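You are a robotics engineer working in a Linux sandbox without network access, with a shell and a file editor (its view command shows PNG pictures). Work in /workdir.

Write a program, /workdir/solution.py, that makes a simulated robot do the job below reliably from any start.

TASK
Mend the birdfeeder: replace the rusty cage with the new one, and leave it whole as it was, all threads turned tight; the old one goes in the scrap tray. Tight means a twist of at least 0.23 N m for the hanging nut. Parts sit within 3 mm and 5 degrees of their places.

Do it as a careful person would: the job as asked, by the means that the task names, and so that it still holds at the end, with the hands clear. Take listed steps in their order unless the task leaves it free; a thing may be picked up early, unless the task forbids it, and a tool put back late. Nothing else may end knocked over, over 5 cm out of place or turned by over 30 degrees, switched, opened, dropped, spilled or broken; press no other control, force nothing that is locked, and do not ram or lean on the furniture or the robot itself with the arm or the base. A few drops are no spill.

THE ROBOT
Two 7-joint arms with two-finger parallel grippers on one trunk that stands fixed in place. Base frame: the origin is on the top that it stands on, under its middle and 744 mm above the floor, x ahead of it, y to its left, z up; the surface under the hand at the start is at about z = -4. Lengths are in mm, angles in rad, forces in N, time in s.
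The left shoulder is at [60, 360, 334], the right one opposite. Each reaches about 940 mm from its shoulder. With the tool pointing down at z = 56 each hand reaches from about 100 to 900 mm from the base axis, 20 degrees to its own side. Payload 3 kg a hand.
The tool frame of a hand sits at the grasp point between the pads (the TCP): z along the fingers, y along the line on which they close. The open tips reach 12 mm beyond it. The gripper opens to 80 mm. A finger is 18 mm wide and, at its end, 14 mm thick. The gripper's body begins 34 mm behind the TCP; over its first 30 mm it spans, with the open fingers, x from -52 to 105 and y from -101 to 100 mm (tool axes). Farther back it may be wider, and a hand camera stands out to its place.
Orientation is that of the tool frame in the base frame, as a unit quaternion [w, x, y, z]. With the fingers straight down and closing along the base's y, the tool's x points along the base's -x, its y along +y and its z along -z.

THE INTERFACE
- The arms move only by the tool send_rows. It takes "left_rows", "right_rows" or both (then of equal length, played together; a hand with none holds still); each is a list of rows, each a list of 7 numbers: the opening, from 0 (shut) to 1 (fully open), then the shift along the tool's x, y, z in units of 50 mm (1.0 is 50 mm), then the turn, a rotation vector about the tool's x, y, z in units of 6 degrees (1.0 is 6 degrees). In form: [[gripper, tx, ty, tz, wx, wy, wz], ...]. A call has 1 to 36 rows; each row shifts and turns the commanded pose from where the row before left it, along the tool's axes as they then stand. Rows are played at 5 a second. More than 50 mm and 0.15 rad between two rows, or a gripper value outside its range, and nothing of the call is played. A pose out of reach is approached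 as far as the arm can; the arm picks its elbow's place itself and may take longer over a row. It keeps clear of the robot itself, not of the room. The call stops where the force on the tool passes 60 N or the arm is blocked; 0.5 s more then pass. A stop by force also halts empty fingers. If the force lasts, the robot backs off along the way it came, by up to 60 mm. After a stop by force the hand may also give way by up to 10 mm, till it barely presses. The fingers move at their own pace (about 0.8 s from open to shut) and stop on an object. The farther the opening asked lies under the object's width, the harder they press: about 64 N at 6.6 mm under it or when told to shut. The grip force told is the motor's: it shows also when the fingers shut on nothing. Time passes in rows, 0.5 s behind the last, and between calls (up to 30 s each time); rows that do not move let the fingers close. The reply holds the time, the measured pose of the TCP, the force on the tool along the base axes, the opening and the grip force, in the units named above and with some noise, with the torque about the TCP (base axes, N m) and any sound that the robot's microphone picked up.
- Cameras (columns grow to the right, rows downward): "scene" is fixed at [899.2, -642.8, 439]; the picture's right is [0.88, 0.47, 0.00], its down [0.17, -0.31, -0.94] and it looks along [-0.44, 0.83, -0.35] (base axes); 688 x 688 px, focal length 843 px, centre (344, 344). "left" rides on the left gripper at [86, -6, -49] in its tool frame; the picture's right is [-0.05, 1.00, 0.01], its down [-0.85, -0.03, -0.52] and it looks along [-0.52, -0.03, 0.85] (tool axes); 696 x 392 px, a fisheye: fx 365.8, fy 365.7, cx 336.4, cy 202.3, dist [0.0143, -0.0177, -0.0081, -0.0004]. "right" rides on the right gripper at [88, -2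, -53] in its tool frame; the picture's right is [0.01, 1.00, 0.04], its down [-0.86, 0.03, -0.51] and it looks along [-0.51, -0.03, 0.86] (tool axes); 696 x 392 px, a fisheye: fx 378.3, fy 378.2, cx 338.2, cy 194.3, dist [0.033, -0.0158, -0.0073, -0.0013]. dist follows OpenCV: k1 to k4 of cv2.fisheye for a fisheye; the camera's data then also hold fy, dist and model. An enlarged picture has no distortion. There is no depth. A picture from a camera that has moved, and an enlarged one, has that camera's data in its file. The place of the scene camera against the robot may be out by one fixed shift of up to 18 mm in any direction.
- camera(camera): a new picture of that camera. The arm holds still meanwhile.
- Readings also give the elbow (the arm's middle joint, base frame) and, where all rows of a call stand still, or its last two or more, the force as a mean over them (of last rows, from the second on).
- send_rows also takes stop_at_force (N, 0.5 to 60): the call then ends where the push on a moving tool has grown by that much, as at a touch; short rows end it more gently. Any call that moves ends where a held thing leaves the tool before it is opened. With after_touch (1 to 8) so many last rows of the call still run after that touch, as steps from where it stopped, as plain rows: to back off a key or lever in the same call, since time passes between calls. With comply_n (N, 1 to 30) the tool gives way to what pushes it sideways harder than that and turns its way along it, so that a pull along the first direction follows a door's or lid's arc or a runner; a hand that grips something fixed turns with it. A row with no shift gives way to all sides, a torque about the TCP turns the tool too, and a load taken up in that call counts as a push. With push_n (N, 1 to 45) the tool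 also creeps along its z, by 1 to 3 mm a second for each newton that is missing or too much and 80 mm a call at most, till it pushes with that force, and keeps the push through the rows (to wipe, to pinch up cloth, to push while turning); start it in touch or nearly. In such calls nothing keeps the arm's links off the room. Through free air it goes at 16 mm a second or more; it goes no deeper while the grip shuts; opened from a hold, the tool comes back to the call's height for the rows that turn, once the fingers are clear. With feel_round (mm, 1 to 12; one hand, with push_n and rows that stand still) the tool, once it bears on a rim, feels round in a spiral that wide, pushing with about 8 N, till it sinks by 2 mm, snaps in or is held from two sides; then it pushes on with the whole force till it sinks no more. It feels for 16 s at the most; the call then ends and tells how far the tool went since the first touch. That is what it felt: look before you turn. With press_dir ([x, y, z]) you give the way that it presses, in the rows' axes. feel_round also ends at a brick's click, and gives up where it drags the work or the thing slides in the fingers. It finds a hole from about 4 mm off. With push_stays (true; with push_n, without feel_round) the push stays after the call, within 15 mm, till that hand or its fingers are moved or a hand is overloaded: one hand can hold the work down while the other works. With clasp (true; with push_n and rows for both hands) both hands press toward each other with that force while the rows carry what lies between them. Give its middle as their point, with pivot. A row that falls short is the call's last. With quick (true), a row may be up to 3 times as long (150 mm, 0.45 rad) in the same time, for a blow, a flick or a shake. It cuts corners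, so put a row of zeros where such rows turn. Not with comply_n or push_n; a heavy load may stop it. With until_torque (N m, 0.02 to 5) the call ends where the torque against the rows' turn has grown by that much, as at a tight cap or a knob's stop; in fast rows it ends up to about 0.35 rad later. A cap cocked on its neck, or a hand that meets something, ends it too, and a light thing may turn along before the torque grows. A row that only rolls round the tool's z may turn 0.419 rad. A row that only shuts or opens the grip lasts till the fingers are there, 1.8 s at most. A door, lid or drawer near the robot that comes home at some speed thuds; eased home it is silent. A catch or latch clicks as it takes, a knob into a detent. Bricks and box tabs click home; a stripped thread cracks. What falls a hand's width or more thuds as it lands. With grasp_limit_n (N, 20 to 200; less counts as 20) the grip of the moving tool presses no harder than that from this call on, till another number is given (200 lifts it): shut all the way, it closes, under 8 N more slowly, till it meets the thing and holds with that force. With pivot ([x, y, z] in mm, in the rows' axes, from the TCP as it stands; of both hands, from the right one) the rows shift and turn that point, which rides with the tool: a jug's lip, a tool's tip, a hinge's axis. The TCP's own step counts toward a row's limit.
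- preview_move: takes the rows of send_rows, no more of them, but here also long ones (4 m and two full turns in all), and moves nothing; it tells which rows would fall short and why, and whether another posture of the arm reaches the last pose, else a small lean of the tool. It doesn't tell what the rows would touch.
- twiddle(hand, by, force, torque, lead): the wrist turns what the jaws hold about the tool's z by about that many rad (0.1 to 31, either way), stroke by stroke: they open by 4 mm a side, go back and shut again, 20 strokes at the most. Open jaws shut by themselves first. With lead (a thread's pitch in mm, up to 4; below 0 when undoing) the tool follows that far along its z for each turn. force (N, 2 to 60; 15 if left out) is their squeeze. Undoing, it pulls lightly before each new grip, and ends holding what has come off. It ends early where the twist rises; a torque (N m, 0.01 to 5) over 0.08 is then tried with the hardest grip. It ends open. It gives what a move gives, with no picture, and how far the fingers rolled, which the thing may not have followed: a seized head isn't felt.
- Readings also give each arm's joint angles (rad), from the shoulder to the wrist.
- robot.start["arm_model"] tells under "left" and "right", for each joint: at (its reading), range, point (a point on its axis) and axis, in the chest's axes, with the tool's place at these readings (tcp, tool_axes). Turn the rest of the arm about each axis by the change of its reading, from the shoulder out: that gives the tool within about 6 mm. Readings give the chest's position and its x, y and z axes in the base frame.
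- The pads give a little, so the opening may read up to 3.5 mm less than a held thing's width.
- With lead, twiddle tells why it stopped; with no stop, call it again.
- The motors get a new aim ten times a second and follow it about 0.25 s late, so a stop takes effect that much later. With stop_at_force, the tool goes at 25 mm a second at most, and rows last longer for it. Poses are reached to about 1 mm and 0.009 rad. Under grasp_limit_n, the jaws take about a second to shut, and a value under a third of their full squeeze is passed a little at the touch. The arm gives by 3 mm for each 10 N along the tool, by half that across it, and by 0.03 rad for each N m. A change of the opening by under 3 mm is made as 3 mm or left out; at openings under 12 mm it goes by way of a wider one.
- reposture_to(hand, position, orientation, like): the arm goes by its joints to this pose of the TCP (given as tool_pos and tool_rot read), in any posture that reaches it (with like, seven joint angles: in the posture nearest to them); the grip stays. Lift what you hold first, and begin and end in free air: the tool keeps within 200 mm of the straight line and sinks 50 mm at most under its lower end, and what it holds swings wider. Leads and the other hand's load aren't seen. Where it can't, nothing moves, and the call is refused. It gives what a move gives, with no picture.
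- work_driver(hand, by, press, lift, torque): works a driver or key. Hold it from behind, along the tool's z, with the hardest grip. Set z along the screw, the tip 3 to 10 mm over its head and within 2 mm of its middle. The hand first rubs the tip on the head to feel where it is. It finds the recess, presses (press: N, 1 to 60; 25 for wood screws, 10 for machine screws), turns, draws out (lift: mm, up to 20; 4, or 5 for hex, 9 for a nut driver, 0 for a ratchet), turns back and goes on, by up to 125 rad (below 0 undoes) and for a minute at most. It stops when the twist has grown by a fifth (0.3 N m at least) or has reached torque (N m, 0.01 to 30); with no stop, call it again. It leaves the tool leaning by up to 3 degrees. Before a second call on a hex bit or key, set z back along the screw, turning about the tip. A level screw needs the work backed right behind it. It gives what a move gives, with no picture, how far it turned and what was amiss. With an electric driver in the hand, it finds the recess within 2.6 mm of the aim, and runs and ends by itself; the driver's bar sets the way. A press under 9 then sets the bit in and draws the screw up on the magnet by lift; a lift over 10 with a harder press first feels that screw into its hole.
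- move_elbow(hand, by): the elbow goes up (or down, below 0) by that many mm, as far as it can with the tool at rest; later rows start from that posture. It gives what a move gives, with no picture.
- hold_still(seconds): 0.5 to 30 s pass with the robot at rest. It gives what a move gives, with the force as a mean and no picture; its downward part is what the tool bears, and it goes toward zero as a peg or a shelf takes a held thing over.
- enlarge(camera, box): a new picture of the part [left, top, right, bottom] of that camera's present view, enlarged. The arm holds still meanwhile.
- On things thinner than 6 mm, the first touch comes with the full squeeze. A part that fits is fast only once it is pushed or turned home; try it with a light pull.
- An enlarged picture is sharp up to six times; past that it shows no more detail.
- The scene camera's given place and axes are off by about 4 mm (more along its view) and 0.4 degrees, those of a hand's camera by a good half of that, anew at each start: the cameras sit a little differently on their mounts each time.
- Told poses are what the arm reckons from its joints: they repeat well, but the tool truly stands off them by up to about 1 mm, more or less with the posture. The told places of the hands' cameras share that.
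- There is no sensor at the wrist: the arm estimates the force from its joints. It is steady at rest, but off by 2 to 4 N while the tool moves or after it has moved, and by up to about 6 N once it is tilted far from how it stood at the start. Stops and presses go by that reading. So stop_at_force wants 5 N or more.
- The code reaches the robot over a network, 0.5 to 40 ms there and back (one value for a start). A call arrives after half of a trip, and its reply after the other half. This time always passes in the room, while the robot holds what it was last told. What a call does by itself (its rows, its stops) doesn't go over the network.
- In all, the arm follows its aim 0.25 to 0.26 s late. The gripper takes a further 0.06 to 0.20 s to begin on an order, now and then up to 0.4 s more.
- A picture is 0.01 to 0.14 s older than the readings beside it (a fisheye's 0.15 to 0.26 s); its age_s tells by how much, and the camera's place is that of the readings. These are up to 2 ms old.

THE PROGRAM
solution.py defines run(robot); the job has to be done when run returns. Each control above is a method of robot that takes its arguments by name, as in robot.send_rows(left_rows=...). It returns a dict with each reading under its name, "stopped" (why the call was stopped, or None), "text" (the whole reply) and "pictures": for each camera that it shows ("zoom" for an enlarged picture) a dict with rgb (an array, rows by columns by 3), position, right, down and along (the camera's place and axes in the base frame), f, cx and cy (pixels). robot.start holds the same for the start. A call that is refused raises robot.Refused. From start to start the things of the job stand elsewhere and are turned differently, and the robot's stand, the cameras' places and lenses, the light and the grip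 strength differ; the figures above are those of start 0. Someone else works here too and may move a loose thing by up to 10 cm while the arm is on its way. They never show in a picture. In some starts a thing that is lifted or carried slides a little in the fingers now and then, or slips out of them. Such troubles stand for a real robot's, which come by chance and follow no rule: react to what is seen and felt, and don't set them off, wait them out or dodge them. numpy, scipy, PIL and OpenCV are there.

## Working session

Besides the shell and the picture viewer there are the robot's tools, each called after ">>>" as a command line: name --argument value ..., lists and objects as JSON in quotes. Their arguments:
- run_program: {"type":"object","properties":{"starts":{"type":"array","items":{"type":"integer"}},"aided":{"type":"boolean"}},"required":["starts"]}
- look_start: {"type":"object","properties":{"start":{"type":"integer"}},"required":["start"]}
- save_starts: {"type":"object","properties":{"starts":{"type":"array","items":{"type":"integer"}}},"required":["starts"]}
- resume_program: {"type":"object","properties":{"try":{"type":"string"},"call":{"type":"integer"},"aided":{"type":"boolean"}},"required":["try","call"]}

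Start 0 reads:
time: 0.0
left_tool_pos: [522.5, 233.4, 403.1]
left_tool_rot: [0.0, 0.0, 1.0, 0.0]
left_wrist_force: [0.0, 0.0, 0.0]
left_wrist_torque: [0.0, 0.0, 0.0]
left_grip_width: 80.0
left_grip_force: 0.0
left_joint angles: [0.164, -0.251, 0.093, 2.161, 0.024, 1.23, 0.246]
left_elbow: [60.0, 352.0, 660.9]
right_tool_pos: [559.7, -140.8, 412.7]
right_tool_rot: [0.0, 0.001, 1.0, 0.0]
right_wrist_force: [0.0, 0.0, 0.0]
right_wrist_torque: [0.0, 0.0, 0.0]
right_grip_width: 80.0
right_grip_force: 0.1
right_joint angles: [0.333, -0.051, 0.079, 1.92, 0.003, 1.272, 0.412]
right_elbow: [119.8, -332.0, 654.0]
chest position: [0.0, -0.0, 334.1]
chest axes: [[1.0, -0.0004, 0.0], [0.0004, 1.0, 0.0], [0.0, 0.0, 1.0]]
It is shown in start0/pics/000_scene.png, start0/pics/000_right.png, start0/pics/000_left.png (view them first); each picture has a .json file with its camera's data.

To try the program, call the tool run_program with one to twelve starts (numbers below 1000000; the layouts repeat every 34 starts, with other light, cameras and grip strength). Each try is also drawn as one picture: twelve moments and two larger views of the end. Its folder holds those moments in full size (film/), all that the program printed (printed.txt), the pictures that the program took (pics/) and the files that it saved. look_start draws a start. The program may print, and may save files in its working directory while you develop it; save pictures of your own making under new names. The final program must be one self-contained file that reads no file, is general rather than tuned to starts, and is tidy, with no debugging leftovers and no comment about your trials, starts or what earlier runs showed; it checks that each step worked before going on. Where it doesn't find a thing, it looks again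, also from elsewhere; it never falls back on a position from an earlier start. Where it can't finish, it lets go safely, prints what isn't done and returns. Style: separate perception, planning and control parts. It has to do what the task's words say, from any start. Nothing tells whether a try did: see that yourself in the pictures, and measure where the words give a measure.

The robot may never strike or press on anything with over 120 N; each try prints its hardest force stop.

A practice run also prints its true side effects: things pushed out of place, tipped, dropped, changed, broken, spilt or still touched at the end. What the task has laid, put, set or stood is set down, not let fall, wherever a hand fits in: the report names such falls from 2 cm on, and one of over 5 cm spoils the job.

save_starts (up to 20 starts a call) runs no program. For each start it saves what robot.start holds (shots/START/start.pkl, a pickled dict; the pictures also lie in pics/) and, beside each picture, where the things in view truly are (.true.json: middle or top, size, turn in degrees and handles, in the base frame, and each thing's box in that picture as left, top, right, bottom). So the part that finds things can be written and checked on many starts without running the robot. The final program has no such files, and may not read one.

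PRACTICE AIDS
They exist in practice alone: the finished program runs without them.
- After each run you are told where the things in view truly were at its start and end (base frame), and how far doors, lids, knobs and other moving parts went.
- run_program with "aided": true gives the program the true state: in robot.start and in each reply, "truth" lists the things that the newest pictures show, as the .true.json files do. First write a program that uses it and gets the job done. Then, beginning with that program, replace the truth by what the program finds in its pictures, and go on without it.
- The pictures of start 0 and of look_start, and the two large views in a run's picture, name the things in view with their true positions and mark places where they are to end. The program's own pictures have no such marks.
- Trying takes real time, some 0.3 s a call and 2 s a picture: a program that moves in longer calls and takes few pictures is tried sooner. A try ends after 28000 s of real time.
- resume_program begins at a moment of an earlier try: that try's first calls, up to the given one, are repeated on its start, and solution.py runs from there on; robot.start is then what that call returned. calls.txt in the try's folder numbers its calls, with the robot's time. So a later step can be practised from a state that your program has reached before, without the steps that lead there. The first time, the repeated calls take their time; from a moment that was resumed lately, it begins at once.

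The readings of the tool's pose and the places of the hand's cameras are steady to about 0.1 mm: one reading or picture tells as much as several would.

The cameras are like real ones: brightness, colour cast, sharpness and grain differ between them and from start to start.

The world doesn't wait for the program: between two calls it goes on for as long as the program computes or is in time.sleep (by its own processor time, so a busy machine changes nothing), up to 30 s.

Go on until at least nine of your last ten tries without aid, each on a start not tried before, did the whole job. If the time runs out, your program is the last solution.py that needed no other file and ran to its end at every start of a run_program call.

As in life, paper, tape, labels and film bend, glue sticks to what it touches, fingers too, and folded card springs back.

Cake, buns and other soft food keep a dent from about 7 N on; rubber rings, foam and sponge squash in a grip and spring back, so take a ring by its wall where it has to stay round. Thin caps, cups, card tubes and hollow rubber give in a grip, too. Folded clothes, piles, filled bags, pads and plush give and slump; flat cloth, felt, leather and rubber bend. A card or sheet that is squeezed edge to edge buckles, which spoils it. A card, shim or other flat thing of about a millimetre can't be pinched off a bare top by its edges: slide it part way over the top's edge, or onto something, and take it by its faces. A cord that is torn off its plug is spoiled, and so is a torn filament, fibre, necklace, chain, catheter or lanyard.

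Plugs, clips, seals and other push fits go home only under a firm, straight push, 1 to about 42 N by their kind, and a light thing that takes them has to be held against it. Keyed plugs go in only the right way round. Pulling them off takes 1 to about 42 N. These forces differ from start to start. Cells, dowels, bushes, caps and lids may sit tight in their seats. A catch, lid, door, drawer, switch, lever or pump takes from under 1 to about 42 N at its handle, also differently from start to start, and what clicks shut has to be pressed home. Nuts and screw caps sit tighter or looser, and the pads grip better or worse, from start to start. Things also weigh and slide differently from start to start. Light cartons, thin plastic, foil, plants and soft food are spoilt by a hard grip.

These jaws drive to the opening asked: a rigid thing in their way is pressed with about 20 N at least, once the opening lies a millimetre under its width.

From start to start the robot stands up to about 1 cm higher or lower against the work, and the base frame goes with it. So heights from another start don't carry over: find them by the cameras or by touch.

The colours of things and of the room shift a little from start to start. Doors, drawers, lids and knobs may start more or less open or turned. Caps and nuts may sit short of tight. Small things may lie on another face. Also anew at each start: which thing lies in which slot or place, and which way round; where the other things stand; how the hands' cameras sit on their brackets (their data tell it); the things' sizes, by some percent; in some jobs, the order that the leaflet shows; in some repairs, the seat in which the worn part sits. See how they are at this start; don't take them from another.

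```bash
cd /workdir; ls -laR . | head -60; cat start0/pics/*.json; nproc; free -g; python3 --version
```

```text
.:
total 16
drwxr-xr-x  4 agent agent 4096 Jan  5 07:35 .
drwxr-xr-x 22 root  root  4096 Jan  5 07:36 ..
drwxr-xr-x  2 agent agent 4096 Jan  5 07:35 pics
drwxr-xr-x  3 agent agent 4096 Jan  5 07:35 start0

./pics:
total 8
drwxr-xr-x 2 agent agent 4096 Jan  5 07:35 .
drwxr-xr-x 4 agent agent 4096 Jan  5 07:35 ..

./start0:
total 12
drwxr-xr-x 3 agent agent 4096 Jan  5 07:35 .
drwxr-xr-x 4 agent agent 4096 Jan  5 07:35 ..
drwxr-xr-x 2 agent agent 4096 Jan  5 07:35 pics

./start0/pics:
total 1444
drwxr-xr-x 2 agent agent   4096 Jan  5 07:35 .
drwxr-xr-x 3 agent agent   4096 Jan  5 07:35 ..
-rw-r--r-- 1 agent agent    274 Jan  1  1970 000_left.json
-rw-r--r-- 1 agent agent 333682 Jan  1  1970 000_left.png
-rw-r--r-- 1 agent agent    273 Jan  1  1970 000_right.json
-rw-r--r-- 1 agent agent 383615 Jan  1  1970 000_right.png
-rw-r--r-- 1 agent agent    193 Jan  1  1970 000_scene.json
-rw-r--r-- 1 agent agent 735141 Jan  1  1970 000_scene.png
{"position": [437.1, 228.0, 452.2], "right": [0.0452, 0.999, -0.0079], "down": [0.8529, -0.0345, 0.5209], "along": [0.5201, -0.0303, -0.8536], "f": 365.8, "cx": 336.4, "cy": 202.3, "fy": 365.7, "dist": [0.0143, -0.0177, -0.0081, -0.0004], "model": "fisheye", "age_s": 0.236}{"position": [471.8, -143.1, 465.2], "right": [-0.0085, 0.999, -0.044], "down": [0.8588, 0.0298, 0.5114], "along": [0.5122, -0.0334, -0.8582], "f": 378.3, "cx": 338.2, "cy": 194.3, "fy": 378.2, "dist": [0.033, -0.0158, -0.0073, -0.0013], "model": "fisheye", "age_s": 0.172}{"position": [899.2, -642.8, 439.0], "right": [0.8827, 0.4699, 0.0], "down": [0.1654, -0.3107, -0.936], "along": [-0.4398, 0.8262, -0.352], "f": 843.2, "cx": 344.0, "cy": 344.0, "age_s": 0.034}2
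               total        used        free      shared  buff/cache   available
Mem:               3           0           3           0           0           3
Swap:              0           0           0
Python 3.13.15
```

View /workdir/start0/pics/000_scene.png

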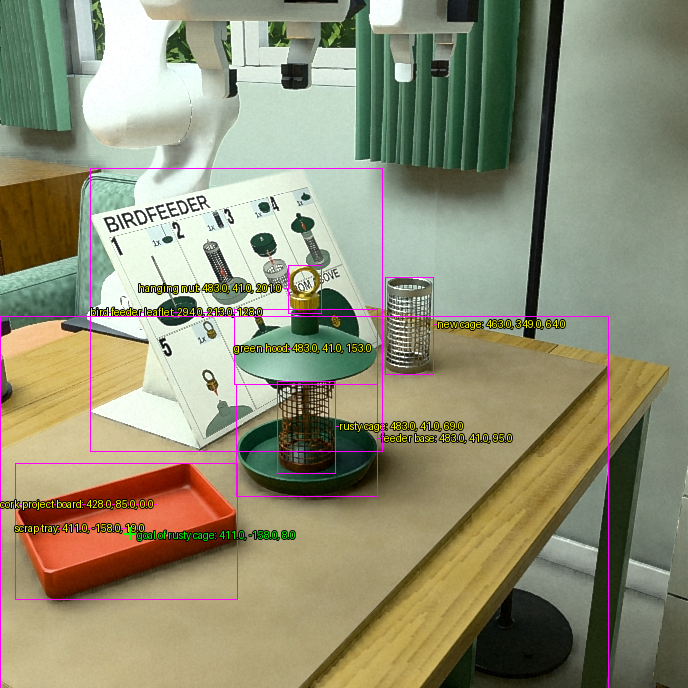

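View /workdir/start0/pics/000_right.png

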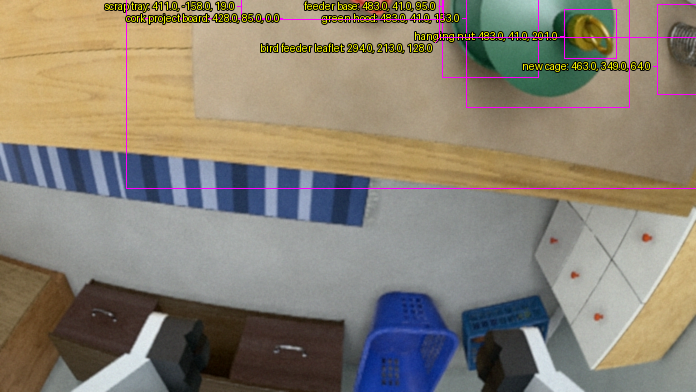

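View /workdir/start0/pics/000_left.png

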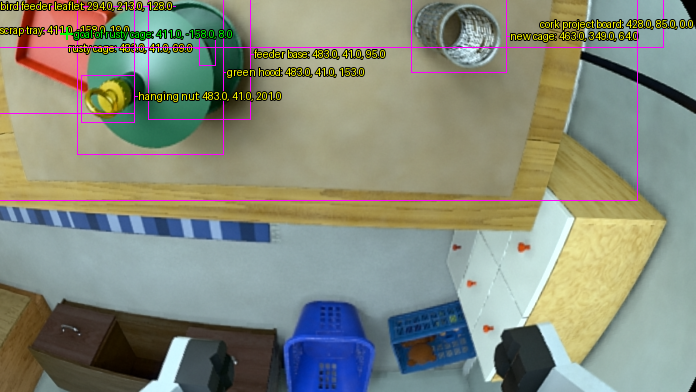

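>>> save_starts --starts '[0,1,2,3,4,5,6,7,8,9,10,11,12,13,14,15,16,17,18,19]'

```text
shots/0: start.pkl, pics/000_scene.true.json, pics/000_right.true.json, pics/000_left.true.json
shots/1: start.pkl, pics/000_scene.true.json, pics/000_right.true.json, pics/000_left.true.json
shots/2: start.pkl, pics/000_scene.true.json, pics/000_right.true.json, pics/000_left.true.json
shots/3: start.pkl, pics/000_scene.true.json, pics/000_right.true.json, pics/000_left.true.json
shots/4: start.pkl, pics/000_scene.true.json, pics/000_right.true.json, pics/000_left.true.json
shots/5: start.pkl, pics/000_scene.true.json, pics/000_right.true.json, pics/000_left.true.json
shots/6: start.pkl, pics/000_scene.true.json, pics/000_right.true.json, pics/000_left.true.json
shots/7: start.pkl, pics/000_scene.true.json, pics/000_right.true.json, pics/000_left.true.json
shots/8: start.pkl, pics/000_scene.true.json, pics/000_right.true.json, pics/000_left.true.json
shots/9: start.pkl, pics/000_scene.true.json, pics/000_right.true.json, pics/000_left.true.json
shots/10: start.pkl, pics/000_scene.true.json, pics/000_right.true.json, pics/000_left.true.json
shots/11: start.pkl, pics/000_scene.true.json, pics/000_right.true.json, pics/000_left.true.json
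shots/12: start.pkl, pics/000_scene.true.json, pics/000_right.true.json, pics/000_left.true.json
shots/13: start.pkl, pics/000_scene.true.json, pics/000_right.true.json, pics/000_left.true.json
shots/14: start.pkl, pics/000_scene.true.json, pics/000_right.true.json, pics/000_left.true.json
shots/15: start.pkl, pics/000_scene.true.json, pics/000_right.true.json, pics/000_left.true.json
shots/16: start.pkl, pics/000_scene.true.json, pics/000_right.true.json, pics/000_left.true.json
shots/17: start.pkl, pics/000_scene.true.json, pics/000_right.true.json, pics/000_left.true.json
shots/18: start.pkl, pics/000_scene.true.json, pics/000_right.true.json, pics/000_left.true.json
shots/19: start.pkl, pics/000_scene.true.json, pics/000_right.true.json, pics/000_left.true.json
```

```bash
cd /workdir; ls shots/0 shots/0/pics; cat shots/0/pics/000_scene.true.json; echo; cat shots/1/pics/000_scene.true.json; python3 -c "
import pickle
s=pickle.load(open('shots/0/start.pkl','rb'))
for k,v in s.items():
    if k=='pictures':
        for c,p in v.items():
            print(c,{a:(b if a!='rgb' else b.shape) for a,b in p.items()})
    else: print(k,repr(v))
"
```

```text
shots/0:
pics
start.pkl

shots/0/pics:
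000_left.json
000_left.png
000_left.true.json
000_right.json
000_right.png
000_right.true.json
000_scene.json
000_scene.png
000_scene.true.json
{"time_s": 0.0, "things": [{"name": "feeder base", "centre": [483.0, 41.0, 95.0], "size": [149.0, 149.0, 182.0], "yaw": 104.0, "tilt": 0, "foot_top_z": [4.0, 187.0], "box": [236, 384, 377, 496]}, {"name": "new cage", "centre": [463.0, 349.0, 64.0], "size": [61.0, 59.0, 119.0], "yaw": -165.0, "tilt": 0, "foot_top_z": [4.0, 123.0], "box": [385, 277, 433, 374]}, {"name": "green hood", "centre": [483.0, 41.0, 153.0], "size": [145.0, 145.0, 48.0], "yaw": 104.0, "tilt": 0, "foot_top_z": [129.0, 176.0], "box": [234, 309, 377, 384]}, {"name": "hanging nut", "centre": [483.0, 41.0, 201.0], "size": [34.0, 28.0, 47.0], "yaw": -143.0, "tilt": 0, "foot_top_z": [178.0, 225.0], "box": [288, 265, 321, 313]}, {"name": "rusty cage", "centre": [483.0, 41.0, 69.0], "size": [61.0, 59.0, 119.0], "yaw": 104.0, "tilt": 0, "foot_top_z": [10.0, 129.0], "box": [277, 381, 335, 473]}, {"name": "feeder scrap", "top": [411.0, -158.0, 8.0], "size": [165.0, 111.0], "yaw": -120.0}, {"name": "bird feeder leaflet", "centre": [294.0, 213.0, 128.0], "size": [391.0, 179.0, 247.0], "yaw": 85.0, "tilt": 0, "foot_top_z": [4.0, 251.0], "box": [90, 168, 382, 451]}, {"name": "scrap tray", "centre": [411.0, -158.0, 19.0], "size": [171.0, 117.0, 30.0], "yaw": -120.0, "tilt": 0, "foot_top_z": [4.0, 34.0], "box": [15, 463, 237, 599]}, {"name": "cork project board", "centre": [428.0, 85.0, 0.0], "size": [841.0, 488.0, 9.0], "yaw": 85.0, "tilt": 0, "foot_top_z": [-4.0, 4.0], "box": [0, 316, 608, 688]}]}
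{"time_s": 0.0, "things": [{"name": "feeder base", "centre": [540.0, 56.0, 95.0], "size": [144.0, 144.0, 175.0], "yaw": 136.0, "tilt": 0, "foot_top_z": [8.0, 183.0], "box": [259, 426, 377, 511]}, {"name": "new cage", "centre": [531.0, 272.0, 65.0], "size": [58.0, 57.0, 114.0], "yaw": -44.0, "tilt": 0, "foot_top_z": [8.0, 122.0], "box": [413, 470, 478, 599]}, {"name": "green hood", "centre": [540.0, 56.0, 150.0], "size": [139.0, 139.0, 46.0], "yaw": 136.0, "tilt": 0, "foot_top_z": [127.0, 173.0], "box": [257, 359, 377, 426]}, {"name": "hanging nut", "centre": [540.0, 56.0, 196.0], "size": [33.0, 27.0, 46.0], "yaw": 136.0, "tilt": 0, "foot_top_z": [173.0, 219.0], "box": [303, 324, 330, 363]}, {"name": "rusty cage", "centre": [540.0, 56.0, 70.0], "size": [58.0, 57.0, 114.0], "yaw": 136.0, "tilt": 0, "foot_top_z": [13.0, 127.0], "box": [293, 423, 342, 490]}, {"name": "feeder scrap", "top": [418.0, -176.0, 12.0], "size": [153.0, 117.0], "yaw": 6.0}, {"name": "bird feeder leaflet", "centre": [263.0, 176.0, 135.0], "size": [403.0, 185.0, 255.0], "yaw": 93.0, "tilt": 0, "foot_top_z": [8.0, 262.0], "box": [391, 222, 688, 567]}, {"name": "scrap tray", "centre": [418.0, -176.0, 22.0], "size": [158.0, 123.0, 29.0], "yaw": 6.0, "tilt": 0, "foot_top_z": [8.0, 37.0], "box": [239, 337, 364, 392]}, {"name": "cork project board", "centre": [414.0, 69.0, 3.0], "size": [834.0, 489.0, 9.0], "yaw": 93.0, "tilt": 0, "foot_top_z": [-1.0, 8.0], "box": [103, 310, 688, 688]}]}stopped None
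text 'time: 0.0\nleft_tool_pos: [522.5, 233.4, 403.1]\nleft_tool_rot: [0.0, 0.0, 1.0, 0.0]\nleft_wrist_force: [0.0, 0.0, 0.0]\nleft_wrist_torque: [0.0, 0.0, 0.0]\nleft_grip_width: 80.0\nleft_grip_force: 0.0\nleft_joint angles: [0.164, -0.251, 0.093, 2.161, 0.024, 1.23, 0.246]\nleft_elbow: [60.0, 352.0, 660.9]\nright_tool_pos: [559.7, -140.8, 412.7]\nright_tool_rot: [0.0, 0.001, 1.0, 0.0]\nright_wrist_force: [0.0, 0.0, 0.0]\nright_wrist_torque: [0.0, 0.0, 0.0]\nright_grip_width: 80.0\nright_grip_force: 0.1\nright_joint angles: [0.333, -0.051, 0.079, 1.92, 0.003, 1.272, 0.412]\nright_elbow: [119.8, -332.0, 654.0]\nchest position: [0.0, -0.0, 334.1]\nchest axes: [[1.0, -0.0004, 0.0], [0.0004, 1.0, 0.0], [0.0, 0.0, 1.0]]'
time 0.0
left_tool_pos [522.5, 233.4, 403.1]
left_tool_rot [0.0, 0.0, 1.0, 0.0]
left_wrist_force [0.0, 0.0, 0.0]
left_wrist_torque [0.0, 0.0, 0.0]
left_grip_width 80.0
left_grip_force 0.0
left_joint angles [0.164, -0.251, 0.093, 2.161, 0.024, 1.23, 0.246]
left_elbow [60.0, 352.0, 660.9]
right_tool_pos [559.7, -140.8, 412.7]
right_tool_rot [0.0, 0.001, 1.0, 0.0]
right_wrist_force [0.0, 0.0, 0.0]
right_wrist_torque [0.0, 0.0, 0.0]
right_grip_width 80.0
right_grip_force 0.1
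right_joint angles [0.333, -0.051, 0.079, 1.92, 0.003, 1.272, 0.412]
right_elbow [119.8, -332.0, 654.0]
chest position [0.0, -0.0, 334.1]
chest axes [[1.0, -0.0004, 0.0], [0.0004, 1.0, 0.0], [0.0, 0.0, 1.0]]
scene {'position': array([ 899.2, -642.8,  439. ]), 'right': array([0.8827, 0.4699, 0.    ]), 'down': array([ 0.1654, -0.3107, -0.936 ]), 'along': array([-0.4398,  0.8262, -0.352 ]), 'f': 843.2, 'cx': 344.0, 'cy': 344.0, 'age_s': 0.034, 'rgb': (688, 688, 3)}
right {'position': array([ 471.8, -143.1,  465.2]), 'right': array([-0.0085,  0.999 , -0.044 ]), 'down': array([0.8588, 0.0298, 0.5114]), 'along': array([ 0.5122, -0.0334, -0.8582]), 'f': 378.3, 'cx': 338.2, 'cy': 194.3, 'fy': 378.2, 'dist': array([ 0.033 , -0.0158, -0.0073, -0.0013]), 'model': 'fisheye', 'age_s': 0.172, 'rgb': (392, 696, 3)}
left {'position': array([437.1, 228. , 452.2]), 'right': array([ 0.0452,  0.999 , -0.0079]), 'down': array([ 0.8529, -0.0345,  0.5209]), 'along': array([ 0.5201, -0.0303, -0.8536]), 'f': 365.8, 'cx': 336.4, 'cy': 202.3, 'fy': 365.7, 'dist': array([ 0.0143, -0.0177, -0.0081, -0.0004]), 'model': 'fisheye', 'age_s': 0.236, 'rgb': (392, 696, 3)}
arm_model {'left': {'at': [0.16458, -0.25098, 0.09285, 2.16124, 0.02391, 1.23011, 0.24627], 'range': [[-2.86234, 2.86234], [-1.72788, 1.72788], [-2.86234, 2.86234], [0.10472, 3.03687], [-2.86234, 2.86234], [-0.57596, 3.12414], [-3.64774, 2.07694]], 'point': [[60.0, 360.0, 0.0], [60.0, 360.0, 0.0], [-17.4, 372.9, 306.1], [59.8, 352.3, 326.5], [437.1, 255.3, 276.1], [437.1, 255.3, 276.1], [522.4, 233.8, 169.1]], 'axis': [[0.0, 0.0, -1.0], [0.1639, 0.9865, 0.0], [0.245, -0.0407, -0.9687], [0.2519, 0.9675, 0.023], [-0.9141, 0.23, 0.3339], [0.2442, 0.9697, 0.0004], [-0.0004, -0.0003, 1.0]], 'slides': [False, False, False, False, False, False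, False], 'tcp': [522.5, 233.9, 69.1], 'tool_axes': [[-1.0, 0.0004, -0.0004], [0.0004, 1.0, 0.0003], [0.0004, 0.0003, -1.0]]}, 'right': {'at': [0.33283, -0.04992, 0.07924, 1.91899, 0.00401, 1.27235, 0.41155], 'range': [[-2.86234, 2.86234], [-1.72788, 1.72788], [-2.86234, 2.86234], [0.10472, 3.03687], [-2.86234, 2.86234], [-0.57596, 3.12414], [-3.64774, 2.07694]], 'point': [[60.0, -360.0, 0.0], [60.0, -360.0, 0.0], [45.1, -365.2, 315.6], [120.6, -332.1, 319.7], [479.2, -175.6, 285.7], [479.2, -175.6, 285.7], [559.9, -140.5, 178.7]], 'axis': [[0.0, 0.0, 1.0], [-0.3267, 0.9451, 0.0], [-0.0472, -0.0163, 0.9988], [-0.4004, 0.9163, -0.004], [0.8763, 0.3816, -0.294], [-0.3993, 0.9168, -0.0001], [0.0001, -0.0001, -1.0]], 'slides': [False, False, False, False, False, False, False], 'tcp': [559.9, -140.5, 78.7], 'tool_axes': [[-1.0, 0.0007, -0.0001], [0.0007, 1.0, -0.0001], [0.0001, -0.0001, -1.0]]}}
```

```bash
cd /workdir; mkdir -p dev; python3 -c "
from PIL import Image
for k in range(2):
    W=Image.new('RGB',(4*480,3*480))
    for i in range(12):
        if k*12+i<20:
            W.paste(Image.open(f'shots/{k*12+i}/pics/000_scene.png').resize((480,480)),((i%4)*480,(i//4)*480))
    W.save(f'dev/m{k}.png')
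"; python3 -c "
import cv2,scipy,numpy;print(cv2.__version__,scipy.__version__,numpy.__version__)"; pip list 2>/dev/null
```

```text
4.12.0 1.16.1 2.3.5
```

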